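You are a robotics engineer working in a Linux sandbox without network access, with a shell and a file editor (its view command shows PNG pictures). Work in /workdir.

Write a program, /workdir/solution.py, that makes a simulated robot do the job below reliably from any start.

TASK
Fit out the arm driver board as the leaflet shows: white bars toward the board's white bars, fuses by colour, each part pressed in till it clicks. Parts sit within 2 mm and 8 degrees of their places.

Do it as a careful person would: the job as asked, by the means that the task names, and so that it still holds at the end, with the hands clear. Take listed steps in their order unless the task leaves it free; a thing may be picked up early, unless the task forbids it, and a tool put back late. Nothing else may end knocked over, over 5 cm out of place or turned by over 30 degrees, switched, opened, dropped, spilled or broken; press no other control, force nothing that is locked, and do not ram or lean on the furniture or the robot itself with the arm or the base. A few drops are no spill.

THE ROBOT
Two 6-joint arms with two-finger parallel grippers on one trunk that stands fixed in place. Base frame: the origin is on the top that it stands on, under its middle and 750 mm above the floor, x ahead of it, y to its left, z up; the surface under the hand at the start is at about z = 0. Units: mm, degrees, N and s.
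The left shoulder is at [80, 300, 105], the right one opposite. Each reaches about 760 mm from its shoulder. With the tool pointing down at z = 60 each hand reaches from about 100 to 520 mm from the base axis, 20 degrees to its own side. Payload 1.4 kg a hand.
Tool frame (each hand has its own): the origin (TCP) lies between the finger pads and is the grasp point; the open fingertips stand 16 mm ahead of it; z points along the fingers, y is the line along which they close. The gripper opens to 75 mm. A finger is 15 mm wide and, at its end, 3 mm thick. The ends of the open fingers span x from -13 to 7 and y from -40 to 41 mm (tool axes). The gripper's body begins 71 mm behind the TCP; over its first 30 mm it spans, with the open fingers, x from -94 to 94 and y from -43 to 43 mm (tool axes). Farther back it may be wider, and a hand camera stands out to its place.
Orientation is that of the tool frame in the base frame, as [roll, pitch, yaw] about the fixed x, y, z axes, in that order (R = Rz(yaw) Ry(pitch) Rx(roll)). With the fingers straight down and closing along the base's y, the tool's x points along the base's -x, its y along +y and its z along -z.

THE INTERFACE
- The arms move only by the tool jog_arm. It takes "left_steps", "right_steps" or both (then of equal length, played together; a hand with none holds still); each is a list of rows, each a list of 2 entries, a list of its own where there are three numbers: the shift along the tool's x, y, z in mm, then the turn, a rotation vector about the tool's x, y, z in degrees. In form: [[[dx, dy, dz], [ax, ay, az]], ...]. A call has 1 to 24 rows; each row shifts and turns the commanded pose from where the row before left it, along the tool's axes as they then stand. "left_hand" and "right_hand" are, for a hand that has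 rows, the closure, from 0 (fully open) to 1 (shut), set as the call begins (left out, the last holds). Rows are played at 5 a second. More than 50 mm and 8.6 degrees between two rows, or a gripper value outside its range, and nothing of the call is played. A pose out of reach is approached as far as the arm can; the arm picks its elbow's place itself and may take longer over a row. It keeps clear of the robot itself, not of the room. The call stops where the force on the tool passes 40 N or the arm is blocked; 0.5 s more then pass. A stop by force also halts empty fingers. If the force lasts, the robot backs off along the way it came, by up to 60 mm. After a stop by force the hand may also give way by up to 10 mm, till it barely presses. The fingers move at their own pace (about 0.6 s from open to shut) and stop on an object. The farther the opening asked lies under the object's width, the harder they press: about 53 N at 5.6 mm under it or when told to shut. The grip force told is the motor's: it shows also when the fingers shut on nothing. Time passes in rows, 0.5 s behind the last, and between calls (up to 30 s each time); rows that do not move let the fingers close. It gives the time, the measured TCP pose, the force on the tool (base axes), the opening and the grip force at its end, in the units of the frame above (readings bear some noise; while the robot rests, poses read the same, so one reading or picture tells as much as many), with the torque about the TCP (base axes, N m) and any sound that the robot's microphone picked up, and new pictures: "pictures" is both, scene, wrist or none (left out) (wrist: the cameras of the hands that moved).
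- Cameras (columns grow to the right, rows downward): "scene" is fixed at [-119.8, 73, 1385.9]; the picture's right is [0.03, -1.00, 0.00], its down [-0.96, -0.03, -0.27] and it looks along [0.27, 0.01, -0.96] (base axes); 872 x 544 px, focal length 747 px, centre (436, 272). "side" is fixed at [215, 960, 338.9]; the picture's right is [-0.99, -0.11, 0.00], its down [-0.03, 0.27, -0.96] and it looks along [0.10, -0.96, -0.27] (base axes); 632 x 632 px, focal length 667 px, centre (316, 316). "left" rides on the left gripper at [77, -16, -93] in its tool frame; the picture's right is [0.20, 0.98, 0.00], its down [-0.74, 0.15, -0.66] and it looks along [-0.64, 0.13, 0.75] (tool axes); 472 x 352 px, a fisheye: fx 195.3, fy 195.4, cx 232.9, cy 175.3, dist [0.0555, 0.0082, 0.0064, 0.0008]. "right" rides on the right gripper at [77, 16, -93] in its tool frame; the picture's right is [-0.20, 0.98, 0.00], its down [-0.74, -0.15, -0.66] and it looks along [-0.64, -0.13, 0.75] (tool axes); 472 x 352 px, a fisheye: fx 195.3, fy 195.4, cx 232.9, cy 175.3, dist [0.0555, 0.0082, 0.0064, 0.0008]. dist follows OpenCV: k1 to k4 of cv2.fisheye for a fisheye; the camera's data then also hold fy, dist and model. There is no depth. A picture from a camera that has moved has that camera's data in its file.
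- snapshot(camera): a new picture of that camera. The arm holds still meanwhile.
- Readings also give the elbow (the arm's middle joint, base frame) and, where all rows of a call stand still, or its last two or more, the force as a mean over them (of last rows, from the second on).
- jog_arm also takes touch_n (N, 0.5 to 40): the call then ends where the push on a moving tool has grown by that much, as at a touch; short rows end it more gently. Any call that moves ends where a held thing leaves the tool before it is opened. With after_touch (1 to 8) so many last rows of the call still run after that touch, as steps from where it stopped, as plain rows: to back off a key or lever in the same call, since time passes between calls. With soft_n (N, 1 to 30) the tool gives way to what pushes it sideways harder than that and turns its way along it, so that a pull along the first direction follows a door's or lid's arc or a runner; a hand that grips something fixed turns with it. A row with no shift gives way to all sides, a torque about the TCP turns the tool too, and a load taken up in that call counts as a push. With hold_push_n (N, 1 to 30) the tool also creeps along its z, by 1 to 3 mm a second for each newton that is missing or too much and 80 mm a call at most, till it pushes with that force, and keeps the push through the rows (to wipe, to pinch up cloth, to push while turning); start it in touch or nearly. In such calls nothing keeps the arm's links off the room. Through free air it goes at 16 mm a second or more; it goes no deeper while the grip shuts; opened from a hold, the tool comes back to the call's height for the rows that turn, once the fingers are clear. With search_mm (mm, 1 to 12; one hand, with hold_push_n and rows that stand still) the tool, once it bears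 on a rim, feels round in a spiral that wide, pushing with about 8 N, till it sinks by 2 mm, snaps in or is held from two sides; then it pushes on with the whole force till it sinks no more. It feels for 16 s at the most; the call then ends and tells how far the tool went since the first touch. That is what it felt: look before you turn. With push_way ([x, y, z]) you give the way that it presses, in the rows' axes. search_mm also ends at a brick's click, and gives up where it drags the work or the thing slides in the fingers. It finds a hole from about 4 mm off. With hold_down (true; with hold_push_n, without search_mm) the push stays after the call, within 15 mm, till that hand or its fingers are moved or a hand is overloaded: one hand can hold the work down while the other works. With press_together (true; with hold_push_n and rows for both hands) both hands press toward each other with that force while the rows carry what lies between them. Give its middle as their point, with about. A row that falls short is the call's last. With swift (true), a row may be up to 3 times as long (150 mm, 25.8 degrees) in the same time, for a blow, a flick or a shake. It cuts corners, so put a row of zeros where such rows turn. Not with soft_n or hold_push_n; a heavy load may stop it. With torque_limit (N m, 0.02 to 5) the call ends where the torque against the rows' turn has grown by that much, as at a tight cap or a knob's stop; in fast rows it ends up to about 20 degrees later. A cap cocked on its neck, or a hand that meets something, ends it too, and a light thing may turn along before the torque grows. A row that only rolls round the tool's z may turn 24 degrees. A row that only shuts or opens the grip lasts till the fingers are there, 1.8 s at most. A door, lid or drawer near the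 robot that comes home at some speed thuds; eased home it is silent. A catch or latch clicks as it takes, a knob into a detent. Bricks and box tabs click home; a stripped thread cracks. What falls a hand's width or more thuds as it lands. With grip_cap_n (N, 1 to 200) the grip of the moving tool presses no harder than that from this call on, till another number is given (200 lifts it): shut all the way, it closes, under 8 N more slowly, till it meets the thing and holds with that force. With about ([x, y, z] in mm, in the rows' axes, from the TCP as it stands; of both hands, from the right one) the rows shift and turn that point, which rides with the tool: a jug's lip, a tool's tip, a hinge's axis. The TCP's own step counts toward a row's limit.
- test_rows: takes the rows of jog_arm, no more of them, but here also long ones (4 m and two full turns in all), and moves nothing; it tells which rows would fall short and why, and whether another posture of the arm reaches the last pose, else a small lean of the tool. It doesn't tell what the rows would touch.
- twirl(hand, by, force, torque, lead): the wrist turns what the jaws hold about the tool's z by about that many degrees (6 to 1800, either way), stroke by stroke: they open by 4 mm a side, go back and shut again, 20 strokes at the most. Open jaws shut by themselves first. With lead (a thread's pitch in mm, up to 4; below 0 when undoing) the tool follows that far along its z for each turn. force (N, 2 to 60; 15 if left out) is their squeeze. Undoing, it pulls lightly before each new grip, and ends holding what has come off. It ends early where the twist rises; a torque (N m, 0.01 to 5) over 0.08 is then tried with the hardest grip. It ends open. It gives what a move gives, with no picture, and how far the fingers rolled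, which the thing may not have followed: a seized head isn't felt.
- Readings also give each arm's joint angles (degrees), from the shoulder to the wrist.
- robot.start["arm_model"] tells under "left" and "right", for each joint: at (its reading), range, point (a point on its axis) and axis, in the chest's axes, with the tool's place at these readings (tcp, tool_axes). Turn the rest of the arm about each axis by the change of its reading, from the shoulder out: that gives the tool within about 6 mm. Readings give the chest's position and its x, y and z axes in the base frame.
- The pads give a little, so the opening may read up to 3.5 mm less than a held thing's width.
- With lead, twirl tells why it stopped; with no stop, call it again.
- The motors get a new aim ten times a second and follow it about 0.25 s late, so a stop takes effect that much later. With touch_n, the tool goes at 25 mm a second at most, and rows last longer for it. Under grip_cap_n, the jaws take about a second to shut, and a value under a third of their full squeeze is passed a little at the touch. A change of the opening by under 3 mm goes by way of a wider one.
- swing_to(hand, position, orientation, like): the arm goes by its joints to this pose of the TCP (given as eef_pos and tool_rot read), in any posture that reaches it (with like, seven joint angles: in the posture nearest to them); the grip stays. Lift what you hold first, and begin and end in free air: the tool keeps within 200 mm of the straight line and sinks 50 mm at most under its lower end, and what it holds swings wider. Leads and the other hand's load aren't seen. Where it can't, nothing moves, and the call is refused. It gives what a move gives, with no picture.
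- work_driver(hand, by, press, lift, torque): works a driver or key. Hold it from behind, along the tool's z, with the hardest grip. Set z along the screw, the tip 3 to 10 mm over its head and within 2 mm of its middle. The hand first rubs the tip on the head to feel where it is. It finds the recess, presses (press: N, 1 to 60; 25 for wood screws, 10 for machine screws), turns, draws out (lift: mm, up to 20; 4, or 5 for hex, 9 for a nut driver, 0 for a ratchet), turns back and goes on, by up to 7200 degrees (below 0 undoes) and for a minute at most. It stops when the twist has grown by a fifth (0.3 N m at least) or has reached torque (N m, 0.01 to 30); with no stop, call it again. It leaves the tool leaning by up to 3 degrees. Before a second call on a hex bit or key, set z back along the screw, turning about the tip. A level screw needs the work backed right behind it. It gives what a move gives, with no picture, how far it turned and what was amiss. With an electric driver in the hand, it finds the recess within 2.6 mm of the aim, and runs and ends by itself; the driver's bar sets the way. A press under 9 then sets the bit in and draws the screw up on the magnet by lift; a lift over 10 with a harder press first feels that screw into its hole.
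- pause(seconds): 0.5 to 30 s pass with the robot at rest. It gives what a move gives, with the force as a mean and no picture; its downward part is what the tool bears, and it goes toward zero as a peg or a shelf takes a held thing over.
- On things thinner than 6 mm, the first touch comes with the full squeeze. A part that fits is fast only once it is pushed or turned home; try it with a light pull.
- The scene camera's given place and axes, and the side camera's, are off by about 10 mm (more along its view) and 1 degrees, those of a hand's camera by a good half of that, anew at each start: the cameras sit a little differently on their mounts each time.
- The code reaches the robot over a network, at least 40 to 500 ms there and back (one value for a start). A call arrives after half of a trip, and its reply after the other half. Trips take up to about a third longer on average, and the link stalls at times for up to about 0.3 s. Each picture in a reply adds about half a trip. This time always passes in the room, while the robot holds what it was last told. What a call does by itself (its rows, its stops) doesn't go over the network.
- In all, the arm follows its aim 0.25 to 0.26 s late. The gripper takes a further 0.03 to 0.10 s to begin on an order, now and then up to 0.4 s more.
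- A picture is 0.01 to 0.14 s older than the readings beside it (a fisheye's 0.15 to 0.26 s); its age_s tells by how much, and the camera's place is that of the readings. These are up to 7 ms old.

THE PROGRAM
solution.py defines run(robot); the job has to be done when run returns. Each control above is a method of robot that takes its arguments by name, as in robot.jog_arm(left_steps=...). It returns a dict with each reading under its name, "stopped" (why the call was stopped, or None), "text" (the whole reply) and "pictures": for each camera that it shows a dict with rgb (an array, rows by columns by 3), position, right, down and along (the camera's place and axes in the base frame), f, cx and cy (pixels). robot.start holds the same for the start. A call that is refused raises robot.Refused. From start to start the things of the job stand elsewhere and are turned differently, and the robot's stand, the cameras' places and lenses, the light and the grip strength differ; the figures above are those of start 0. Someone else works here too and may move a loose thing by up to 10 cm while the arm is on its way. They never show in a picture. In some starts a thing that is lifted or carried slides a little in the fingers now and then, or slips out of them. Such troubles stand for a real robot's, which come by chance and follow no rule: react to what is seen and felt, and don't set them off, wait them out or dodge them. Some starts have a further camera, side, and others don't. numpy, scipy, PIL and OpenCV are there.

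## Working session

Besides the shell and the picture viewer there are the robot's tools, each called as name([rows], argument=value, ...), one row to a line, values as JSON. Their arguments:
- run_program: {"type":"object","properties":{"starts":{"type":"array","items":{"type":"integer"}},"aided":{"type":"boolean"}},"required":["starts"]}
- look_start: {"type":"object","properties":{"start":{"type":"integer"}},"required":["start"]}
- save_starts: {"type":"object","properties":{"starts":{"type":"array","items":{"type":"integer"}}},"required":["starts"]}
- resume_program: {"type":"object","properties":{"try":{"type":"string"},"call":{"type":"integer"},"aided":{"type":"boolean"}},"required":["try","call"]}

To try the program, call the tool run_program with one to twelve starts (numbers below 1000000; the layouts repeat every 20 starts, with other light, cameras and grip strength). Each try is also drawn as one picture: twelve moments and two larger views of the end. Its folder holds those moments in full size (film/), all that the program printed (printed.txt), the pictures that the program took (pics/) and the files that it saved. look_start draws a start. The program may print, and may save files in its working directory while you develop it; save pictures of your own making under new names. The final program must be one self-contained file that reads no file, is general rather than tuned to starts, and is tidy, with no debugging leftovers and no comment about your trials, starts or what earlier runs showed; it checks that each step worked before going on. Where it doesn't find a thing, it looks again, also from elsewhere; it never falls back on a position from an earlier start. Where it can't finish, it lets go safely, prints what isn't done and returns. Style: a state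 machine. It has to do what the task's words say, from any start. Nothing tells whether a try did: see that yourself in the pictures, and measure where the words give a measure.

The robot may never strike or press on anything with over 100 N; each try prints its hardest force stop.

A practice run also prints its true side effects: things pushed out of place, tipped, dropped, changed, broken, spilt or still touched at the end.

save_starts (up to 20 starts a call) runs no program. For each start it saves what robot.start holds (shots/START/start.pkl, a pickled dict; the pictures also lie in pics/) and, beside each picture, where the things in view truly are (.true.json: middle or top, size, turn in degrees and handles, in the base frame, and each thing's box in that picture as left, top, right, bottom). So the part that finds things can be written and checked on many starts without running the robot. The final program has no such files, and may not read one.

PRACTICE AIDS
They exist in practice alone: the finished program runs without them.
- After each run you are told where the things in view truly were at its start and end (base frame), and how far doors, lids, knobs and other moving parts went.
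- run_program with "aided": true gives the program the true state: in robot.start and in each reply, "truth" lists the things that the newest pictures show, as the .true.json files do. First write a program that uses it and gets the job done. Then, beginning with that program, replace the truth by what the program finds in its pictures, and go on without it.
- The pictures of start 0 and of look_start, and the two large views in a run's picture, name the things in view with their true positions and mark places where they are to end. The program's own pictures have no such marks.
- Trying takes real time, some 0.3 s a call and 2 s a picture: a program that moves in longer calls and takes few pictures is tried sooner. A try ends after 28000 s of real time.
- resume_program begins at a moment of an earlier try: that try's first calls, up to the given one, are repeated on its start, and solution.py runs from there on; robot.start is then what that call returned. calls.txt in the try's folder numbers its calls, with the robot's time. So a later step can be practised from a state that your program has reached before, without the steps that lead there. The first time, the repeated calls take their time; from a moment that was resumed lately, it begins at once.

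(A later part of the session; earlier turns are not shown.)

```bash
cd /workdir; sed -n 1010,1480p dev/final.py
```

```text
        return np.linalg.solve(offset(self.tool(self.q + 1e-3 * joints, self.way)).T * 1e3, offset(T)) @ joints

    def trim(self, T, point, mm):
        """Sets the wrist so that the shoulder alone will bring the point to its place.

        The joints stick and slip by chance, so each backs off and comes again till it rests near enough.
        """
        for attempt in range(8):
            turns = self.miss(T, point)
            off = abs(turns) > (np.inf, np.inf, np.inf, mm / 240, mm / 170, 0.8 * DEG) * np.array(1 + 0.15 * attempt)
            if not off.any():
                break
            goal, way = self.q + turns, np.where(turns < 0, -1, 1) * off
            back = np.minimum(goal * way - 0.6 * DEG, self.q * way) * way + self.lag.expect(goal, -way)
            commands = [back, back] + [goal + self.lag.expect(goal, way)] * 2
            self.send([np.where(off, command, self.command) for command in commands])
            self.way, self.push = np.where(off, way, self.way), np.where(off, way, self.push)
            self.lag.learn(self.q, way, self.command - self.q, off, 0)

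    def give(self, q, point, force):
        """How far each joint gives way when a point of the tool presses with a force."""
        places = apply(self.tool(q + 1e-3 * np.vstack([np.zeros(6), np.eye(6)]), self.way), [point])[:, 0]
        return (places[1:] - places[0]) @ force / self.STIFFNESS

    def lower(self, angle, point=(0, 0, TIP), force=np.zeros(3), **options):
        """Turns the shoulder alone, which takes the tool along a line that is known exactly, and then presses.

        The other joints idle meanwhile.  For the force they are led by their give, so that the point does not skid.
        """
        q, self.push = self.q + SHOULDER * angle, SHOULDER * (1 if np.any(force) else np.sign(angle))
        rest = self.q + self.lag.idle(self.q)
        goal = q + np.where(self.push, self.lag.expect(q, self.push), self.lag.idle(q))
        commands = [*ramp(self.command, rest, 1.5), *ramp(rest, goal, 1), goal]
        if np.any(force):
            loaded = goal + self.give(q, point, force)
            commands += [*ramp(goal, loaded, 0.7), *[loaded] * (1 + int(np.linalg.norm(force) / 6))]
        self.send(commands, **options)
        self.way = np.where(self.push, self.push, self.way)
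        return self.view() if "pictures" in options else None

    def press_on(self, point, force):
        """Adds to the force with which the tool presses."""
        loaded = self.command + self.give(self.q, point, force)
        self.send([*ramp(self.command, loaded, 0.7), *[loaded] * 5])

    def lever(self, T):
        """How far the fingertips at T are from the shoulder's axis."""
        x, y, z = (apply(T, [(0, 0, TIP)])[..., 0, :] - ARM_FOOT[self.side]).T
        return np.hypot(np.hypot(x, y) - 20, z - 105)

    def over(self, T, rise):
        """The joint readings from which the shoulder alone has some mm left to bring the tool to T."""
        return self.joints(T)[0] - np.multiply.outer(rise / self.lever(T), SHOULDER)

    def halt_over(self, T, rise, **options):
        return self.slide(self.tool(self.over(T, rise)), 12, **options)

    def settle(self, T, point, mm, newtons=0.0):
        """From a halt over T, brings a point of the tool to within some mm of its place, and there presses down."""
        self.trim(T, point, mm)
        for _ in range(3):
            self.lower(self.miss(T, point)[1], point, np.array([0, 0, -newtons]))
            if abs(self.miss(T, point)[1]) * self.lever(T) < 1.2 or newtons:
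                break

    def stay(self, rows=1, **options):
        self.send([self.command] * rows, **options)
        return self.view() if "pictures" in options else None

    def view(self):
        """The picture of the last reply, with the gripper's body masked out."""
        view = View(self.reply["pictures"][self.side], self.calibration.camera(self.side, self.q, self.way))
        view.side, view.q, view.way, view.gap = self.side, self.q, self.way, self.gap
        view.fingers, view.sure = (Model(finger_solids(self.gap)), self.T), self.measured
        return view.hide(palm_model(self.gap), self.T, 3)

    def find_fingers(self, views):
        """Measures the camera's mount from the open fingers, which alone stay sharp in the mean of many views."""
        mean = View(dict(self.reply["pictures"][self.side], rgb=255 * np.mean([v.image for v in views], 0)), self.mount)
        fingers = Model(finger_solids(views[0].gap))
        mean.valid[int(mean.pixels(np.array([(6.0, y, -40.0) for y in (-55, 55)]))[:, 1].min()):] = 0
        patch = Patch(mean, fingers.points, 40, 2)
        light = patch.image.sum(-1)
        dark = np.clip(0.55 - light / np.percentile(light[patch.valid > 0.9], 60), -0.3, 0.3) * patch.valid

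        def overlap(T):
            near, label = patch.near.copy(), patch.label.copy()
            patch.cast(fingers, T, near, label, 1)
            return dark.ravel()[patch.cell[label > 0]].sum()

        best = np.eye(4)
        for step in (8, 5, 3, 2, 1):
            best = max((best @ shift(*way) for way in itertools.product((-step, 0, step), repeat=3)), key=overlap)
        self.mount = inv(fit([mean], fingers, best, spread(4, 0.1), ((2, 5), (1, 10))).T) @ self.mount
        self.measured = True


# ------------------------------------------------------------------ clearance

def finger_points(gap):
    """Points on both fingers, dense near the tips."""
    sections = np.array(FINGER)
    points = []
    for z in (TIP, TIP - 2.5, 9, 4, -2, -9, -17, -26, -36, -46, -55):
        low, high, inner, thin, thick = (np.interp(-z, -sections[:, 0], column) for column in sections.T[1:])
        rounding = 2.5 * (z == TIP)
        for share in np.linspace(0, 1, 4 if z > -10 else 3):
            x = low + rounding + share * (high - low - 2 * rounding)
            faces = (inner, thin + share * (thick - thin)) if z > 0 or share == 0 else (thin + share * (thick - thin),)
            points += [(x, side * (gap / 2 + y), z) for y in faces for side in (-1, 1)]
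    return np.array(points)


def body_points(side):
    """Points on the gripper's body and on its camera."""
    y = -16 if side == "left" else 16
    body = itertools.product((-94, -60, -25, 12), (-48, -16, 16, 48), (-66,))
    back = itertools.product((-94, 12), (-48, 0, 48), (-95,))
    camera = [(x, y + dy, z) for x, z in ((96, -82), (66, -92), (108, -106), (70, -125)) for dy in (-19, 19)]
    return np.array([*body, *back, *camera], float)


def arm_balls(side, q, gap):
    """Centres of balls that cover an arm from the foot to the fingers; BALL_RADII has their sizes."""
    frames, y = links(side, q), gap / 2
    pairs = (-70, 25, -82), (-15, 25, -82), (-70, y + 10, -58), (-18, y + 10, -55), (-22, y + 5, -24), (-3, y + 1, 0)
    hand = [(-44, 0, -120), (30, 0, -125), (84, -16 if side == "left" else 16, -106)]
    hand += [(x, sign * across, z) for x, across, z in pairs for sign in (-1, 1)]
    spots = ((0, [(0, 0, -75), (0, 0, -35)]), (1, [(0, 0, z) for z in range(0, 265, 44)]),
             (2, [(x, 0, 60) for x in (50, 110, 160, 205, 245)]), (3, [(0, 0, -74), (62, 0, -74)]), (6, hand))
    return np.concatenate([apply(frames[link], points) for link, points in spots], -2)


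BALL_RADII = np.r_[42, 42, 46, [36] * 5, 54, 52, 36, 34, 36, 46, 44, 44, 40, 22, 30, np.repeat([34, 34, 27, 27, 23, 17], 2)]
SHOULDER_BALLS, WRIST_BALLS, HAND_BALLS = np.s_[:8], np.s_[10:17], np.s_[16:]
LINK_BALLS, ARM_BALLS = np.s_[:16], np.s_[:19]


def room_between(a, b, first=np.s_[:], second=np.s_[:]):
    """Least distance between the chosen balls of two arms."""
    a, b = a[..., first, :], b[..., second, :]
    squares = (a ** 2).sum(-1)[..., None] + (b ** 2).sum(-1)[..., None, :] - 2 * a @ np.swapaxes(b, -1, -2)
    return (np.sqrt(abs(squares)) - BALL_RADII[first, None] - BALL_RADII[second]).min((-1, -2))


class Terrain:
    """Heights of all that stands on the table, in cells of 1 mm."""

    LOW, SIZE, TALL = np.array([-200, -950]), np.array([1000, 1900]), 255
    RADII = np.array([0, 1, 2, 3, 5, 8, 12, 17, 24, 33, 45, 62])

    def __init__(self, floors, obstacles):
        """Takes lists of convex solids, as their corners: those to stand on, and those to keep clear of."""
        self.floor, layers = self.heights(floors), [self.heights(obstacles)]
        for step in np.diff(self.RADII):
            grown = layers[-1]
            for k in range(step):
                shape = cv2.MORPH_CROSS if (self.RADII[len(layers) - 1] + k) % 2 else cv2.MORPH_RECT
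                grown = cv2.dilate(grown, cv2.getStructuringElement(shape, (3, 3)))
            layers.append(grown)
        self.layers = np.stack(layers, -1)

    def heights(self, solids):
        heights = np.zeros(self.SIZE, np.uint8)
        for corners in sorted(solids, key=lambda corners: corners[:, 2].max()):
            outline = cv2.convexHull((corners[:, :2] - self.LOW)[:, ::-1].round().astype(np.int32))
            cv2.fillConvexPoly(heights, outline, int(np.clip(round(corners[:, 2].max()), 0, self.TALL)))
        return heights

    def cells(self, points):
        index = np.clip(points[..., :2] - self.LOW + 0.5, 0, self.SIZE - 1).astype(int)
        return index[..., 0], index[..., 1]

    def distance(self, points):
        """From points to the nearest obstacle, up to the largest radius."""
        tops = self.layers[self.cells(points)]
        rise = np.maximum(points[..., 2:].astype(np.float32) - tops, 0)
        rise[tops == 0], rise[tops == self.TALL] = 99, 0
        across = np.r_[0, (self.RADII[1:] + self.RADII[:-1]) / 2].astype(np.float32)
        return np.sqrt((rise ** 2 + across ** 2).min(-1))

    def height(self, points):
        """Of points over the floor under them."""
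        return points[..., 2] - self.floor[self.cells(points)]

    def in_sight(self, points, eyes):
        """Whether nothing stands between points and eyes, but for what is right at the points."""
        rays = eyes - points
        steps = np.minimum(np.array([22, 30, 40, 52, 68, 90, 120, 160]) / np.linalg.norm(rays, axis=-1)[..., None], 1)
        way = points[..., None, :] + rays[..., None, :] * steps[..., None]
        return (way[..., 2] > self.layers[self.cells(way) + (3,)]).all(-1)

    def room(self, T, points):
        """What is left between tool points and the obstacles, and between them and the floor.

        Points far from the fingertips are placed less exactly, and so need more.
        """
        need = 0.5 + 0.06 * np.linalg.norm(points - (0, 0, TIP), axis=1)
        world = apply(T, points)
        return (self.distance(world) - need).min(-1), (self.height(world) - need).min(-1)

    def arm_room(self, balls):
        """What is left around an arm's wrist and forearm, and between its hand and its own shoulder."""
        wrist = balls[..., WRIST_BALLS, :]
        outside = (np.minimum(self.distance(wrist), wrist[..., 2]) - BALL_RADII[WRIST_BALLS]).min(-1)
        return np.minimum(2 * outside, room_between(balls, balls, SHOULDER_BALLS, HAND_BALLS))


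class Blocked(Exception):
    """There is no way to do what was asked."""


class Mover:
    """Moves the two arms clear of the terrain and of each other."""

    ROOM = 18
    STRAY = 22  # is added over the floor, for parts that are not where they were seen
    SHY = 8     # is added between the arms

    def __init__(self, robot, calibration):
        self.ear, self.terrain, self.random = Ear(), None, np.random.default_rng(1)
        self.arms = [Arm(robot, side, calibration, self.ear) for side in SIDES]

    def other(self, arm):
        return self.arms[arm is self.arms[0]]

    @staticmethod
    def points(arm, gap):
        return np.vstack([finger_points(gap), body_points(arm.side)])

    def room(self, arm, q, gap=None, alone=False):
        """The least room around an arm and its load, at each of the joint readings q."""
        if len(q) > 100:
            return np.concatenate([self.room(arm, half, gap, alone) for half in np.array_split(q, 2)])
        gap, other = arm.gap if gap is None else gap, self.other(arm)
        beside, above = self.terrain.room(arm.tool(q), np.vstack([self.points(arm, gap), arm.load]))
        balls = arm_balls(arm.side, q, max(gap, arm.gap))
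        rooms = [beside, above - self.STRAY, self.terrain.arm_room(balls)]
        if not alone:
            rooms.append(room_between(balls, arm_balls(other.side, other.q, other.gap)) - self.SHY)
        return np.min(rooms, 0)

    def ease(self, arm):
        """Takes an arm that is in a tight spot a little way toward where it has more room."""
        now = self.room(arm, arm.q[None])[0]
        steps = self.random.normal(size=(400, 6)) * self.random.uniform(1, 6, (400, 1)) * DEG
        steps = steps[inverse(arm.side, forward(arm.side, arm.q + steps))[1] > 0.03]
        if now < self.ROOM and len(steps):
            rooms = np.array([self.room(arm, arm.q + share * steps) for share in (0.15, 0.4, 0.7, 1)])
            gains = (np.minimum(rooms, self.ROOM + 10).mean(0) - now) * (rooms.min(0) > now - 0.5)
            if gains.max() > 1:
                arm.follow(arm.arc(arm.q, arm.q + steps[gains.argmax()], 15), free=False)

    def route(self, arm, goal, gap):
        """The shortest of many random ways that keeps its room."""
        ends = np.array([arm.q, goal])
        least = np.minimum(self.room(arm, ends, gap) - 1, self.ROOM)
        ways = [ends]
        for scale in (0.3, 0.6, 1.0, 1.5):
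            for shares in ([0.5], [0.1, 0.9], [0, 0.5, 1], [0], [1]):
                noise = self.random.normal(size=(40, len(shares), 6)) * scale * DEG * np.array([10, 22, 22, 25, 20, 15])
                vias = np.clip(arm.q + np.outer(shares, goal - arm.q) + noise, *(JOINT_RANGE + (0.06, -0.06)).T)
                vias = vias[inverse(arm.side, forward(arm.side, vias))[1].min(1) > 0.03]
                ways += [np.vstack([arm.q, via, goal]) for via in vias]
        ways.sort(key=lambda way: np.linalg.norm(np.diff(way, axis=0) * (4, 4, 3, 2, 2, 1), axis=1).sum())
        for way in ways:
            fine = np.vstack([arm.arc(a, b, 14, 5) for a, b in zip(way, way[1:])])
            along = np.cumsum(np.linalg.norm(np.diff(forward(arm.side, fine)[:, :3, 3], axis=0, prepend=0), axis=1))
            need = np.minimum(np.minimum(least[0] + 0.1 * (along - along[0]), least[1] + 0.1 * (along[-1] - along)),
                              self.ROOM)
            if all((self.room(arm, fine[k::4], gap) >= need[k::4]).all() for k in range(min(4, len(fine)))):
                return np.vstack([arm.arc(a, b) for a, b in zip(way, way[1:])])
        raise Blocked("no free way")

    def travel(self, arm, goal, **options):
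        if arm.adrift:
            arm.resync()
        return arm.follow(self.route(arm, goal, options.get("gap")), **options)

    def vantages(self, arm, aims, distances, count=3000):
        """Random joint readings from which the camera looks down on one of the aims, with the cameras' poses."""
        draw = self.random.uniform
        cameras = tool_pose((0, 0, 0), draw(-np.pi, np.pi, count), draw(-45, 30, count) * DEG,
                            draw(-25, 25, count) * DEG) @ arm.mount
        rays = arm.lens.rays(draw(110, 360, count), draw(40, 140, count)).T
        offsets = (cameras[:, :3, :3] @ rays[..., None])[..., 0] * draw(*distances, (count, 1))
        cameras[:, :3, 3] = self.random.choice(aims, count) - offsets
        q, margin = arm.joints(cameras @ inv(arm.mount))
        good = (margin > 0.07) & (offsets[:, 2] < -0.45 * np.linalg.norm(offsets, axis=1))
        return q[good], cameras[good]

    @staticmethod
    def sharpness(arm, cameras, points):
        """How well each camera would see each point: pixels to the mm across and along the table, in the mean."""
        local = apply(inv(cameras), points)
        at = np.clip(arm.lens.project(local), 0, arm.lens.size - 1).astype(int)
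        distance = np.linalg.norm(local, axis=-1)
        steepness = np.clip((cameras[..., None, 2, 3] - points[:, 2]) / distance, 0, 1)
        return arm.lens.valid[at[..., 1], at[..., 0]] * arm.lens.focal[0] / distance * np.sqrt(steepness)

    def go_to_best(self, arm, q, scores, room, **options):
        """Goes to the best of the joint readings q that has room and a way to it, and tells whether there was one."""
        order = np.argsort(-(scores - 0.04 * np.linalg.norm(q - arm.q, axis=1)))
        for first in range(0, len(order), 100):
            batch = order[first:first + 100]
            for i in batch[self.room(arm, q[batch]) > room][:2]:
                try:
                    self.travel(arm, q[i], **options)
                    return True
                except Blocked:
                    continue
        return False

    def look_from_best(self, arm, q, scores, room=14):
        if not self.go_to_best(arm, q, scores, room, still=2, pictures="wrist"):
            raise Blocked("no place to look from")
        return arm.view()


# ------------------------------------------------------------- finding things

def likeness(tones, colour):
    """From 0 to 1: whether tones could be those of a colour, in other light or somewhat washed out."""
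    wanted = tone(np.asarray(colour, np.float32))
    hue, seen = wanted[..., 1:], tones[..., 1:]
    strength = np.linalg.norm(hue, axis=-1)
    share = np.clip((seen * hue).sum(-1) / (strength ** 2 + 1e-4), 0.55, 1.6)
    tolerance = 0.03 + 0.14 * strength + 0.025 * np.exp(-wanted[..., 0])
    tint = ((seen - share[..., None] * hue) ** 2).sum(-1) / tolerance ** 2
    light = np.maximum(abs(tones[..., 0] - wanted[..., 0]) - 0.25, 0) / 0.25
    return np.exp(-(tint + light ** 2) / 2)


def evidence(image, inks, behind=()):
    """For each ink from -1 to 1: how much more the pixels look like it than like the ground or what is behind.

    Grey is taken for shadow where it is wide, and for slate under a sheen where it is narrow.
    """
    tones = tone(image)
    like = {name: likeness(tones, np.array(PAINT[name]) / 255) for name in {*inks, "table", "tray", "shadow"}}
    narrow = np.clip(4 * cv2.morphologyEx(tones[..., 0], cv2.MORPH_BLACKHAT, np.ones((13, 13))) - 1, 0, 1)
    like["slate"] = np.maximum(like.get("slate", 0), narrow)
    ground = np.max([like[name] for name in ("table", "tray", "shadow")], 0) * (1 - narrow)
    ground = np.max([ground] + [likeness(tones, colour) for colour in behind], 0)
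    return np.stack([like[ink] - ground for ink in inks], -1).astype(np.float32)


def grid(x, y, cell, z=0.0):
    """Points of a rectangle, rows along y and columns along x."""
    return np.stack(np.broadcast_arrays(*np.meshgrid(np.arange(*x, cell), np.arange(*y, cell)), z), -1).astype(float)


class Landmark:
    """A large thing with a flat pattern: the board or a tray."""

    CELL = 4

    def __init__(self, name, solids, inks, height, proof=0.0):
        """The proof is how well it has to match where it was not expected, so that its like is not taken for it."""
        self.name, self.model, self.inks, self.height, self.proof = name, Model(solids), inks, height, proof
        self.keys = np.array([corners.mean(0) for material, corners in solids if material.split(":")[0] in inks])
        self.reach = int(np.linalg.norm(self.model.points[:, :2], axis=1).max() / self.CELL + 1) * self.CELL
        plan = np.zeros((2 * self.reach + 1,) * 2, np.uint8)
        for material, corners in sorted(solids, key=lambda solid: solid[1][:, 2].max()):
            ink = material.split(":")[0]
            outline = cv2.convexHull((corners[:, :2] + self.reach).round().astype(np.int32))
            cv2.fillConvexPoly(plan, outline, inks.index(ink) + 1 if ink in inks else 0)
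        self.plan = smooth(np.eye(len(inks) + 1, dtype=np.float32)[plan][..., 1:], 2.5)

    def pattern(self, yaw):
        size = 2 * self.reach // self.CELL + 1
        turn = rot(2, yaw)[:2, :2] / self.CELL
        return cv2.warpAffine(self.plan, np.c_[turn, size // 2 - turn @ (self.reach, self.reach)], (size, size))

    def search(self, view, x, y, yaws, plane=np.eye(4)):
        """The best score of the pattern within a rectangle of a plane, and the pose that has it."""
        points = grid((x[0] - self.reach, x[1] + self.reach + 1), (y[0] - self.reach, y[1] + self.reach + 1),
                      self.CELL, self.height)
        colours, valid = view.sample(apply(plane, points))
        marks = evidence(colours, self.inks) * valid[..., None]
        best = -1, None
        for yaw in yaws:
            pattern = self.pattern(yaw)
            scores = cv2.matchTemplate(marks, pattern, cv2.TM_CCORR) / pattern.sum()
            row, column = np.unravel_index(scores.argmax(), scores.shape)
            if scores[row, column] > best[0]:
                best = scores[row, column], plane @ flat_pose(x[0] + column * self.CELL, y[0] + row * self.CELL, yaw)
        return best

    def sharp_share(self, view, T):
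        """The share of the pattern that a view shows, from near enough and steeply enough."""
        keys = apply(T, self.keys)
        sight = view.T[:3, 3] - keys
        distance = np.linalg.norm(sight, axis=1)
        return (view.sample(keys[None])[1][0] & (distance < 420) & (sight @ T[:3, 2] > 0.4 * distance)).mean()

    def match(self, view, T, share=0.55):
        """The fit to a view from a pose nearby, if it is a convincing one."""
        if self.sharp_share(view, T) < share:
            return None
        best = fit([view], self.model, T, spread(4, 1.5), ((2, 5), (1, 4)), stiffness=3)
        if best.agreement < 0.6 or gap_between(T, best.T)[0] > 3:
            wide = fit([view], self.model, T, spread(20, 8), ((6, 8), (3, 8), (2, 4), (1, 4)), stiffness=3)
            best = max(best, wide, key=lambda found: found.agreement)
        distance, angle = gap_between(T, best.T)
        convincing = best.agreement > 0.38 and best.agreement + best.share > 0.45
        convincing |= best.agreement > 0.3 and distance < 4 and angle < 2 * DEG and share < 0.5
        return best if convincing and self.sharp_share(view, best.T) >= share else None

    def find(self, view, T):
        """Looks for the landmark at T and then around there, or anywhere if T is None."""
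        if T is None:
            area = (120, 520), (-650, 550)
        elif self.sharp_share(view, T) < 0.55:
            return None
        elif match := self.match(view, T):
            return match
        else:
            area = T[:2, 3:] + (-140, 140)
        score, found = self.search(view, *area, np.arange(0, 360, 6) * DEG)
        match = self.match(view, found) if score > 0.15 else None
        return match if match and match.agreement + match.share > self.proof else None


def find_leaflet(views):
    """The pose of the leaflet's lower edge, or None: where the views agree on its pattern of green."""
    cell, best = 6, (0.45, None)
    sheet, band = grid((-210, 210), (6, 300), cell), grid((-540, 640), (6, 300), cell)
    pattern = np.any([(abs(sheet[..., :2] - (x, y)) < (length / 2, width / 2)).all(-1)
                      for x, y, length, width in LEAFLET_PICTURES], 0).astype(np.float32)
    greens = [np.clip(tone(view.image) @ np.float32((0, -0.87, 0.5)), 0, 0.2) for view in views]
    for x in range(420, 600, 6):
        edge = flat_pose(x, 0, -90 * DEG)
        green, valid = map(np.array, zip(*(view.sample(apply(edge @ LEAFLET_SLOPE, band), image)
                                           for view, image in zip(views, greens))))
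        mean = ((green * valid).sum(0) / (valid.sum(0) + 1)).astype(np.float32)
        scores = cv2.matchTemplate(mean, pattern, cv2.TM_CCOEFF_NORMED)[0]
        if scores.max() > best[0]:
            best = scores.max(), edge @ shift(-330 + cell * scores.argmax())
    return best[1]


def sphere(count):
    """Evenly spread directions."""
    z, angle = 1 - (2 * np.arange(count) + 1) / count, 2.39996 * np.arange(count)
    return np.c_[np.sqrt(1 - z * z) * np.cos(angle), np.sqrt(1 - z * z) * np.sin(angle), z]


def turns(ups, count):
    """Rotations that bring each of a thing's directions `ups` to the top, at evenly spread yaws."""
    level = np.array([Rotation.align_vectors([(0, 0, 1)], [up])[0].as_matrix() for up in ups])
    return (rot(2, np.arange(count) * 2 * np.pi / count)[:, None] @ level).reshape(-1, 3, 3)


class Looks:
    """A part as dots of ink seen from many directions, to try thousands of poses quickly."""

    DIRECTIONS, DOTS = sphere(200), 200

    def __init__(self, solids, inks):
        self.inks, corners = inks, np.vstack([corners for _, corners in solids])
        self.centre, radius = (corners.min(0) + corners.max(0)) / 2, np.linalg.norm(np.ptp(corners, axis=0)) / 2
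        self.corners = corners[ConvexHull(corners).vertices]
        self.dots, self.dot_inks, self.areas, self.radius = [], [], [], radius
        planes = [hull_planes(corners) for _, corners in solids]
        names = np.array([inks.index(material.split(":")[0]) for material, _ in solids])
        k = np.arange(1200) + 0.5
        plate = radius * np.sqrt(k / len(k))[:, None] * np.c_[np.cos(2.39996 * k), np.sin(2.39996 * k), 0 * k]
        for direction, R in zip(self.DIRECTIONS, turns(self.DIRECTIONS, 1)):
            feet, heights = self.centre + plate @ R, []
            for faces in planes:
```

```bash
cd /workdir; sed -n 1480,1930p dev/final.py
```

```text
            for faces in planes:
                slope = faces[:, :3] @ direction + 1e-9
                levels = -(feet @ faces[:, :3].T + faces[:, 3]) / slope
                top = levels[:, slope > 0].min(1)
                heights.append(np.where(top > levels[:, slope < 0].max(1), top, -np.inf))
            top = np.max(heights, 0)
            hits = np.flatnonzero(np.isfinite(top))
            chosen = hits[np.linspace(0, len(hits) - 1, self.DOTS).astype(int)]
            self.dots.append(feet[chosen] + top[chosen, None] * direction)
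            self.dot_inks.append(names[np.argmax(heights, 0)[chosen]])
            self.areas.append(np.pi * radius ** 2 * len(hits) / len(k))
        self.dots, self.dot_inks, self.areas = map(np.array, (self.dots, self.dot_inks, self.areas))

    def lying(self, R, spot):
        """Poses with the middle over a spot and the lowest corner at its height."""
        places = spot - R @ self.centre
        places[:, 2] = spot[..., 2] - (R[:, 2] @ self.corners.T).min(1)
        return pose(R, places)

    def marks(self, view, spot, reach, scenery):
        """The evidence for each ink around a spot."""
        patch = Patch(view, spot + (self.radius + reach) * sphere(20), 2)
        marks = evidence(patch.image, self.inks, patch.backdrops(scenery)) * patch.valid[..., None]
        return patch, np.pad(smooth(marks, 0.8), ((1, 1), (1, 1), (0, 0)))

    def scores(self, marked, poses, shifts):
        """For each pose and each shift of it: the evidence under its dots, in mm2 and in the mean over the views."""
        total, weights, middle = 0, 0, apply(poses, [self.centre]).mean((0, 1))
        for patch, marks in marked:
            view = patch.view
            direction = ((apply(inv(poses), [view.T[:3, 3]])[:, 0] - self.centre) @ self.DIRECTIONS.T).argmax(1)
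            at = view.pixels(apply(poses, self.dots[direction])) - patch.low + 1.5
            moves = np.rint(view.pixels(middle + shifts) - view.pixels(middle)).astype(np.int32)
            column = np.clip(at[..., :1].astype(np.int32) + moves[:, 0], 0, marks.shape[1] - 1)
            row = np.clip(at[..., 1:].astype(np.int32) + moves[:, 1], 0, marks.shape[0] - 1)
            found = marks.ravel()[(row * marks.shape[1] + column) * marks.shape[2] + self.dot_inks[direction][..., None]]
            weight = 1 / np.linalg.norm(view.T[:3, 3] - middle)
            total, weights = total + weight * found.mean(1) * self.areas[direction][:, None], weights + weight
        return total / weights

    def colour_share(self, views, T, scenery):
        """From -1 to 1: how well the views show the part's colours at a pose."""
        marked = [self.marks(view, apply(T, [self.centre])[0], 2, scenery) for view in views]
        return self.scores(marked, T[None], np.zeros((1, 3))).item() / self.areas.mean()

    def climb(self, marked, poses, shifts, keep):
        """The best few poses, each at its best shift, and their scores."""
        scores = np.vstack([self.scores(marked, batch, shifts) for batch in np.array_split(poses, len(poses) // 40 + 1)])
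        order = np.argsort(-scores.max(1))[:keep]
        return pose(p=shifts[scores[order].argmax(1)]) @ poses[order], scores[order].max(1)

    def search(self, marked, poses, reach):
        """Distinct poses that suit the evidence, the best first."""
        steps = np.arange(-reach, reach + 1, 4)
        poses = self.climb(marked, poses, np.array(list(itertools.product(steps, steps, [0]))), 24)[0]
        about = shift(*self.centre)
        for mm, degrees in ((2, 9), (1, 4.5)):
            nudges = about @ exp6(np.c_[np.zeros((7, 3)), np.vstack([np.zeros(3), np.eye(3), -np.eye(3)]) * degrees * DEG])
            shifts = mm * np.array(list(itertools.product((-1, 0, 1), repeat=3)))
            poses, scores = zip(*(self.climb(marked, T @ nudges @ inv(about), shifts, 1) for T in poses))
            poses, scores = np.vstack(poses), np.hstack(scores)
        distinct = []
        for T in poses[np.argsort(-scores)][:(scores > 0.75 * scores.max()).sum() or 1]:
            if all(gap_between(T, known)[1] > 25 * DEG for known in distinct):
                distinct.append(T)
        return distinct


# ---------------------------------------------------------------------- parts

@dataclass
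class Faces:
    """Two opposite faces of a part that the fingers can close on, along one of its axes."""
    axis: int
    width: float
    middle: tuple
    depths: tuple            # how far the fingertips may reach past the middle, the best first
    cost: float = 0.0
    leans: tuple = (0, 180)  # of the fingers, from coming straight down against `up`
    deepest: float = np.inf  # no point of the fingers gets farther than this under the middle
    up: tuple = (0, 0, 1)


@dataclass(eq=False)
class Grasp:
    """The tool's pose in a part's frame."""
    T: np.ndarray
    width: float
    cost: float = 0.0
    slack: int = 0           # 1 once the part is held so, when less is asked of its margins


def grasps_on(faces):
    points, up = finger_points(faces.width), np.array(faces.up, float)
    for lean, turn, (rank, depth) in itertools.product(range(-165, 181, 15), (1, -1), enumerate(faces.depths)):
        closing = turn * np.eye(3)[faces.axis]
        R = np.c_[np.cross(up, closing), closing, -up] @ rot(1, lean * DEG)
        T = pose(R, faces.middle) @ shift(0.3 * depth, 0, depth - TIP)
        lift = max(((faces.middle - apply(T, points)) @ up).max() - faces.deepest, 0)
        if faces.leans[0] <= abs(lean) <= faces.leans[1] and lift < 3:
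            yield Grasp(pose(p=lift * up) @ T, faces.width, faces.cost + 0.3 * rank + 0.1 * lift)


class Kind:
    """A kind of part: how it looks, how it can be held and where it goes on the board."""

    ANY_TURN = turns(sphere(60), 20)

    def __init__(self, step, name, solids, colours, faces, seats, socket_top, ups=((0, 0, 1),)):
        self.step, self.name, self.solids, self.colours, self.model = step, name, solids, colours, Model(solids)
        self.looks = Looks(solids, sorted({material.split(":")[0] for material, _ in solids}))
        self.centre, self.corners, self.radius = self.looks.centre, self.looks.corners, self.looks.radius
        self.grasps = [grasp for pair in faces for grasp in grasps_on(pair)]
        self.seats, self.usual = [shift(*seat) for seat in seats], turns(ups[:1], 36)
        self.travel = socket_top - seats[0][2]
        self.keyed = any(material == "white" for material, _ in solids)
        self.ups, self.height = ups, np.ptp(self.corners @ ups[0])
        core = max(self.model.solids, key=lambda corners: np.prod(np.ptp(corners, axis=0)))
        self.core = core.mean(0)
        twins = [np.eye(3)] + [rot(axis, np.pi) for axis in range(3 if self.keyed else 2)]
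        if abs(np.subtract(*np.ptp(core, axis=0)[::2])) < 3:
            twins += [rot(1, np.pi / 2) @ R for R in twins]
        self.twins = shift(*self.core) @ pose(np.array(twins)) @ shift(*-self.core)

    def middle(self, T):
        return apply(T, [self.centre])[..., 0, :]

    def differ(self, A, B):
        """Whether the part is turned quite differently in two poses."""
        same = [B] if self.keyed else [B, B @ flat_pose(0, 0, np.pi)]
        return gap_between(A, np.array(same))[1].min() > 30 * DEG

    def identify(self, views, spot, reach, scenery):
        """Fits of a part that lies within reach of a spot."""
        def fitted(T):
            return fit(views, self.model, T, spread(3, 10), ((2, 3), (1, 6)), scenery, stiffness=2, wobble=0.6)

        marked = [self.looks.marks(view, spot + (0, 0, 12), reach + 2, scenery) for view in views]
        fits = [fitted(T) for R, count in ((self.usual, 3), (self.ANY_TURN, 4))
                for T in self.looks.search(marked, self.looks.lying(R, spot), reach)[:count]]
        return fits + [fitted(T) for T in max(fits, key=lambda found: found.merit).T @ self.twins[1:]]

    def mistake(self, views, T, scenery, closing=None):
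        """If the views show plainly that the part at T lies another way round, the turn that leads to that.

        Fingers that are shut on the part along `closing`, in its own axes, rule out some turns.
        """
        twins = [twin for twin in self.twins if closing is None or abs(closing @ twin[:3, :3] @ closing) > 0.7]
        fits = [fit(views, self.model, T @ twin, spread(2, 3), ((2, 2), (1, 5)), scenery, 2, 0.3) for twin in twins]
        best = max(fits, key=lambda found: found.merit)
        return inv(T) @ best.T if (best.merit - fits[0].merit) * len(views) > 270 and best.support > 0.35 else None


def fuse_kind(colour, x):
    faces, ups = [Faces(1, 4.5, (0, 0, 14.5), (4, 2), leans=(0, 45))], ((0, 1, 0), (0, -1, 0))
    for up in ups:
        faces += [Faces(0, 18.4, (0, 0, z), (1.5,), cost, (0, 45), 1.5, up) for z, cost in ((9, 0.2), (7.5, 0.2), (13, 0.4))]
        faces.append(Faces(2, 18.8, (0, 0, 9.4), (1.5,), 1.0, (0, 45), 1.5, up))
    return Kind(4, colour + " fuse", fuse_solids(colour), (colour,), faces, [(x, -47.6, 19.3)], 24.9, ups)


def leaflet_order():
    """The kinds of part, in the order of the leaflet's steps."""
    dark = ("glass", "navy", "slate")
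    display = [Faces(0, 33.8, (0, 0, 12.7), (4, 2.5)), Faces(1, 32.8, (0, 0, 12.7), (4, 2.5)),
               Faces(1, 26, (0, 0, 8), (2,), 0.3, (135, 180))]
    processor = [*(Faces(1, 23.5, (x, 0, 12.7), (4, 2.5), abs(x) / 20) for x in (0, -14, 14)),
                 Faces(0, 55, (0, 0, 12.7), (4, 2.5), 1.0)]
    driver = [Faces(0, 16.8, (0, 3.8, 22), (5, 3), 0, (0, 105), 7), Faces(1, 16, (0, 3.8, 22), (5, 3), 0.2, (0, 105), 7),
              Faces(0, 25.9, (0, 0, 12.7), (4, 2.5), 0.2), Faces(1, 33, (0, 0, 12.7), (4, 2.5), 0.2)]
    relay = [Faces(axis, width, (0, 0, z), (6, 3), 0.2 * (1 - axis) + 0.1 * (z != 25))
             for axis, width in enumerate((22.5, 15.5)) for z in (14, 25, 29)]
    plug = [Faces(axis, width, (0, 0, z), (5, 2.5), 0.2 * (1 - axis) + 0.1 * (z != 18))
            for axis, width in enumerate((21.5, 13.5)) for z in (11, 18)]
    return [Kind(2, "display", display_solids(), dark, display, [(3, -5.6, 17.4)], 23),
            Kind(2, "processor", processor_solids(), dark, processor, [(-56, -5.6, 17.4)], 23),
            Kind(3, "driver", driver_solids(), ("purple",), driver, [(x, 41.24, 17.8) for x in DRIVER_X], 23),
            *map(fuse_kind, ("red", "blue", "yellow"), FUSE_X),
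            Kind(5, "plug", plug_solids(), ("green",), plug, [(x, -47.6, 16.8) for x in PLUG_X], 24.9),
            Kind(6, "relay", relay_solids(), ("orange",), relay, [(x, -5.6, 17.2) for x in RELAY_X], 25.4)]


# ---------------------------------------------------------------------- world

@dataclass(eq=False)
class Part:
    """A loose part.  Until it has been seen from near, only its place counts, not its turn."""
    kind: Kind
    T: np.ndarray
    score: float
    exact: bool = False
    misses: int = 0  # how often the fingers have failed to get it where it lies

    @property
    def middle(self):
        return self.kind.middle(self.T)


@dataclass(eq=False)
class Seat:
    """A part's place on the board."""
    kind: Kind
    T: np.ndarray
    taken: bool = False


class World:
    """What is known of the things on the table."""

    POLE = [disc("", 0, 0, 52, 0, 60)[1], disc("", 0, 0, 36, 0, 300)[1]]
    TRAY_EDGE = Model(TRAY_RIM + [TRAY_CARD])
    CELL = 3.0

    def __init__(self, calibration):
        self.calibration, self.kinds = calibration, leaflet_order()
        self.seats = [Seat(kind, T) for kind in self.kinds for T in kind.seats]
        self.trays = (Landmark("modules tray", modules_tray_solids(), ("pink",), 10, 0.85),
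                      Landmark("fuse tray", fuse_tray_solids(), ("pink",), 11, 0.85))
        self.leaflet, self.parts, self.dropped = None, [], set()
        self.model_board()

    def fitted_board(self, without=None):
        """The solids of the board with the parts in it."""
        solids = board_solids()
        for seat in self.seats:
            if seat.taken and seat is not without:
                solids += [(":".join([ink, seat.kind.name, *rest]), corners)
                           for material, corners in moved(seat.T, seat.kind.solids)
                           for ink, *rest in [material.split(":")] if corners[:, 2].max() > 26]
        return solids

    def model_board(self):
        self.board = Landmark("board", self.fitted_board(), ("pcb", "socket", "red", "yellow", "purple", "orange"), 19)

    def mark(self, seat, taken):
        seat.taken = taken
        self.model_board()

    def wanted(self, kind):
        """How many more loose parts of a kind there must be than are known."""
        return sum(seat.kind is kind and not seat.taken for seat in self.seats) - sum(part.kind is kind for part in self.parts)

    def place(self, landmark):
        return self.calibration.place(landmark.name)

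    def refresh(self, views):
        """Gives views their cameras' poses by the newest calibration."""
        for view in views:
            T = self.calibration.camera(view.side, view.q, view.way)
            view.T, view.fingers = T, (view.fingers[0], T @ inv(view.T) @ view.fingers[1])

    def complete(self):
        return all(self.place(landmark) is not None for landmark in (self.board, *self.trays))

    def learn(self, landmark, view, found):
        """Takes a landmark's fit to a view into the calibration.  Returns its pose as the view then shows it."""
        seen, before = inv(view.T) @ found.T, self.place(landmark)
        self.calibration.add(view, landmark.name, found)
        self.calibration.solve()
        self.refresh([view])
        if before is not None and landmark in self.trays:
            self.carry(before, self.place(landmark))
        return view.T @ seen

    def register(self, view):
        """Looks for the board and the trays in a view and learns from them.  Trays that overlap are mistaken."""
        for landmark in (self.board, *self.trays):
            if found := landmark.find(view.hide(*view.fingers, 4 if view.sure else 12), self.place(landmark)):
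                self.learn(landmark, view, found)
        if self.complete() and gap_between(*map(self.place, self.trays))[0] < 200:
            self.calibration.forget([tray.name for tray in self.trays])

    def carry(self, before, after):
        """The parts in a tray go along with it."""
        for part in self.parts:
            if (abs(apply(inv(before), [part.middle])[0, :2]) < TRAY_BOTTOM[1][-1, :2]).all():
                part.T = after @ inv(before) @ part.T

    def fixtures(self):
        """The board and the trays, as models with their poses."""
        pairs = [(landmark.model, self.place(landmark)) for landmark in (self.board, *self.trays)]
        pairs += [(self.TRAY_EDGE, self.place(tray)) for tray in self.trays]
        return [(model, T) for model, T in pairs if T is not None]

    def scenery(self, without=None):
        return self.fixtures() + [(part.kind.model, part.T) for part in self.parts if part.exact and part is not without]

    def sides(self):
        """The table is known between these y; beyond the trays and the parts lie other things."""
        edges = [apply(self.place(tray), TRAY_BOTTOM[1])[:, 1] for tray in self.trays if self.place(tray) is not None]
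        if len(edges) < 2:
            return 0, 0
        edges = np.hstack(edges + [part.middle[1] + (-30, 30) for part in self.parts if part.exact])
        return edges.min() - 15, edges.max() + 15

    def terrain(self, without=None):
        low, high = self.sides()
        obstacles = [*self.POLE, box("", (720, 800), (-950, 950), (0, 300))[1],
                     box("", (10, 800), (high, 950), (0, 88))[1], box("", (10, 800), (-950, low), (0, 42 if low else 88))[1]]
        leaflet = self.leaflet if self.leaflet is not None else flat_pose(455, 0, -90 * DEG) @ np.diag([4, 1, 1, 1])
        obstacles += [apply(leaflet, corners) for corners in LEAFLET_SLICES]
        obstacles += [apply(T, corners) for model, T in self.scenery(without) for corners in model.solids]
        obstacles += [disc("", *part.middle[:2], part.kind.radius + 3, 0, 38)[1]
                      for part in self.parts if not part.exact and part is not without]
        floors = [(self.place(tray), TRAY_BOTTOM) for tray in self.trays] + [(self.place(self.board), PCB)]
        return Terrain([apply(T, corners) for T, (_, corners) in floors if T is not None], obstacles)

    def colour_maps(self, views, cells, terrain):
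        """For each kind: how much of its colour the views show over each cell of the table."""
        inks = sorted({ink for kind in self.kinds for ink in kind.colours})
        maps, weights, fixtures = np.zeros((len(self.kinds),) + cells.shape[:2], np.float32), 0.15, self.fixtures()
        for view in views:
            weight = view_weight(view, cells + (0, 0, 10), terrain)
            if weight.any():
                patch = Patch(view, cells[weight > 0][::7], 30)
                marks = np.zeros(view.image.shape[:2] + (len(inks),), np.float32)
                marks[patch.low[1]:, patch.low[0]:][:patch.height, :patch.width] = evidence(
                    patch.image, inks, patch.backdrops(fixtures))
                for total, kind in zip(maps, self.kinds):
                    image = np.maximum(marks[..., [inks.index(ink) for ink in kind.colours]].max(-1), 0)
                    total += weight * view.sample(cells + (0, 0, 0.6 * kind.height), image)[0]
                weights = weights + weight
        return (maps / weights).astype(np.float32)

    def spot_parts(self, views, x, y):
        """Finds anew the parts that lie within a rectangle of the table; on the board, only those that were dropped."""
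        self.parts = [part for part in self.parts if not (x[0] < part.middle[0] < x[1] and y[0] < part.middle[1] < y[1])]
        terrain, cells, found = self.terrain(), grid(np.add(x, (-30, 30)), np.add(y, (-30, 30)), self.CELL), []
        cells[..., 2] = terrain.floor[terrain.cells(cells)]
        low, high = self.sides()
        beyond = (cells[..., 1] < low) | (cells[..., 1] > high)
        ground = (terrain.layers[terrain.cells(cells)][..., 0] < 10) | beyond
        for side in SIDES:
            ground &= (abs(cells - ARM_FOOT[side])[..., :2] > (52, 108)).any(-1)
        for kind, colour in list(zip(self.kinds, self.colour_maps(views, cells, terrain)))[::-1]:
            free = ground | (cells[..., 2] > 10) & (kind in self.dropped)
            for part in self.parts + [part for part in found if part.score > 100]:
                free &= np.linalg.norm((cells - part.middle)[..., :2], axis=-1) > part.kind.radius + 3
            size = 0.35 * kind.radius / self.CELL
            blobs = (smooth(colour * free, size) - 1.5 * smooth(colour * free, 3 * size)) * free * (1 - 0.7 * beyond)
            peaks = np.flatnonzero((blobs == cv2.dilate(blobs, np.ones((17, 17)))) & (blobs > 0.02))
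            count = max(self.wanted(kind), 0) + 2 * len(kind.colours) + (kind in self.dropped)
            if any(seat.kind is kind and not seat.taken for seat in self.seats):
                found += [self.check_spot(kind, views, cells.reshape(-1, 3)[peak], blobs.ravel()[peak], terrain)
                          for peak in peaks[np.argsort(-blobs.ravel()[peaks])][:count]]
        for part in sorted(found, key=lambda part: -part.score):
            weakest = min((other.score for other in self.parts if other.kind is part.kind), default=0)
            if part.score > (4 if self.wanted(part.kind) > 0 else 0.4 * weakest + 15) and not self.near(part.middle, 20):
                self.parts.append(part)

    def identify(self, kind, views, point, reach, terrain, without=None):
        """Fits of a part around a point, the best first; none if that is a fitted one.  On the board it may lie high."""
        spot, rises = np.r_[point[:2], terrain.floor[terrain.cells(point)]], (0, 8, 16)
        fits = sorted((found for rise in rises[:3 if spot[2] > 10 else 1]
                       for found in kind.identify(views, spot + (0, 0, rise), reach, self.scenery(without))),
                      key=lambda found: -found.merit)
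        fitted = [seat.kind.middle(self.place(self.board) @ seat.T) for seat in self.seats if seat.taken]
        return [] if any(np.linalg.norm(middle - kind.middle(fits[0].T)) < 11 for middle in fitted) else fits

    def check_spot(self, kind, views, spot, strength, terrain):
        """A part at a spot that has its colour, scored by how well its model suits the best views."""
        weights = np.array([view_weight(view, spot + [[(0, 0, 12)]], terrain).item() for view in views])
        best = [views[i] for i in np.argsort(-weights)[:3] if weights[i] > 0.25 * weights.max()]
        for found in best and self.identify(kind, best, spot, 12, terrain):
            return Part(kind, found.T, np.sqrt(strength) * max(found.support - 0.25, 0) * found.merit)
        return Part(kind, shift(*spot), 0)

    def measure(self, part, views, terrain):
        """Finds a part's pose from near views.  Returns it with any others that suit nearly as well, or nothing."""
        kind = part.kind
        views = [view for view in views if view.share_seen(apply(part.T, kind.corners)) > 0.7]
        fits = views and self.identify(kind, views, part.middle, 16, terrain, part)
        if not fits:
            return []
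        best = fits[0]
        colour = kind.looks.colour_share(views, best.T, self.fixtures())
        rivals = [found.T for found in fits if (best.merit - found.merit) * len(views) < 280 and kind.differ(found.T, best.T)]
        if best.support < 0.42 or best.merit < 380 or colour + best.support < 0.62:
            return []
        rise = terrain.height(apply(best.T, kind.corners)).min()
        sight = np.mean([kind.middle(best.T) - view.T[:3, 3] for view in views], 0)
        part.T, part.exact = shift(*sight * (-rise / sight[2] if rise < 4 else 0)) @ best.T, True
        return [part.T] + rivals

    def pinned(self, view, bare, board):
        """The view in a list, with its camera set right by the board as `bare` shows it; empty if it does not."""
        found = self.board.match(bare, board, 0.05)
        if not found or gap_between(found.T, board)[0] > 15:
            return []
        view.T = board @ inv(found.T) @ view.T
        return [view]

    def shows_fitted(self, views, board, seat):
        """Whether views show a seat's socket to be filled, with its part right down and the right way round."""
        kind, T, socket, rest = seat.kind, board @ seat.T, [], []
        views = [view for view in views if view.share_seen(apply(T, kind.corners)) > 0.4]
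        if not views:
            return False
        for solid in moved(inv(seat.T), self.fitted_board(seat)):
            (socket if np.ptp(solid[1]) < 60 and np.linalg.norm(solid[1].mean(0)[:2]) < 12 else rest).append(solid)
        filled, empty = (fit(views, Model(solids), T, spread(0.6, 1), ((1, 5),), [(Model(rest), T)], 2, 0.3)
                         for solids in (socket + kind.solids, socket))
        right, reverse = (fit(views, kind.model, T @ turn, spread((0.6, 0.6, 3), 1), ((2, 3), (1, 6)),
                              [(Model(rest + socket), T)], 2, 0.3) for turn in (np.eye(4), flat_pose(0, 0, np.pi)))
        reversed_ = kind.keyed and reverse.merit > right.merit + 100
        return filled.merit > empty.merit + 50 and (inv(T) @ right.T)[2, 3] < 3.3 and not reversed_

    def near(self, point, reach):
        return [part for part in self.parts if np.linalg.norm((part.middle - point)[:2]) < reach]


def view_weight(view, points, terrain):
    """How sharply and how steeply a view shows a grid of points; zero where they are hidden."""
    rays = view.T[:3, 3] - points
    distance = np.linalg.norm(rays, axis=-1)
    shown = view.sample(points)[1] & terrain.in_sight(points, view.T[:3, 3])
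    return shown * (view.focal[0] * rays[..., 2] / distance ** 2) ** 2


# ------------------------------------------------------------------- planning

BACK, UP = shift(z=-45), shift(z=34)


def lean_of(T):
    """How far a tool is from pointing straight down."""
    return np.arccos(np.clip(-T[..., 2, 2], -1, 1))


@dataclass
class Hold:
    """An arm's grasp on a part at some place, and an opening of the fingers that has room there."""
    arm: Arm
    grasp: Grasp
    gap: float
    cost: float


@dataclass
class Plan:
    """A part is picked and brought to a goal: its seat, by way of a handover if there is a station, or a free place."""
    cost: float
    pick: Hold
    put: Hold
    goal: np.ndarray
    seat: Seat = None
    station: np.ndarray = None


def hand_solids(side, gap):
    y = -16 if side == "left" else 16
```

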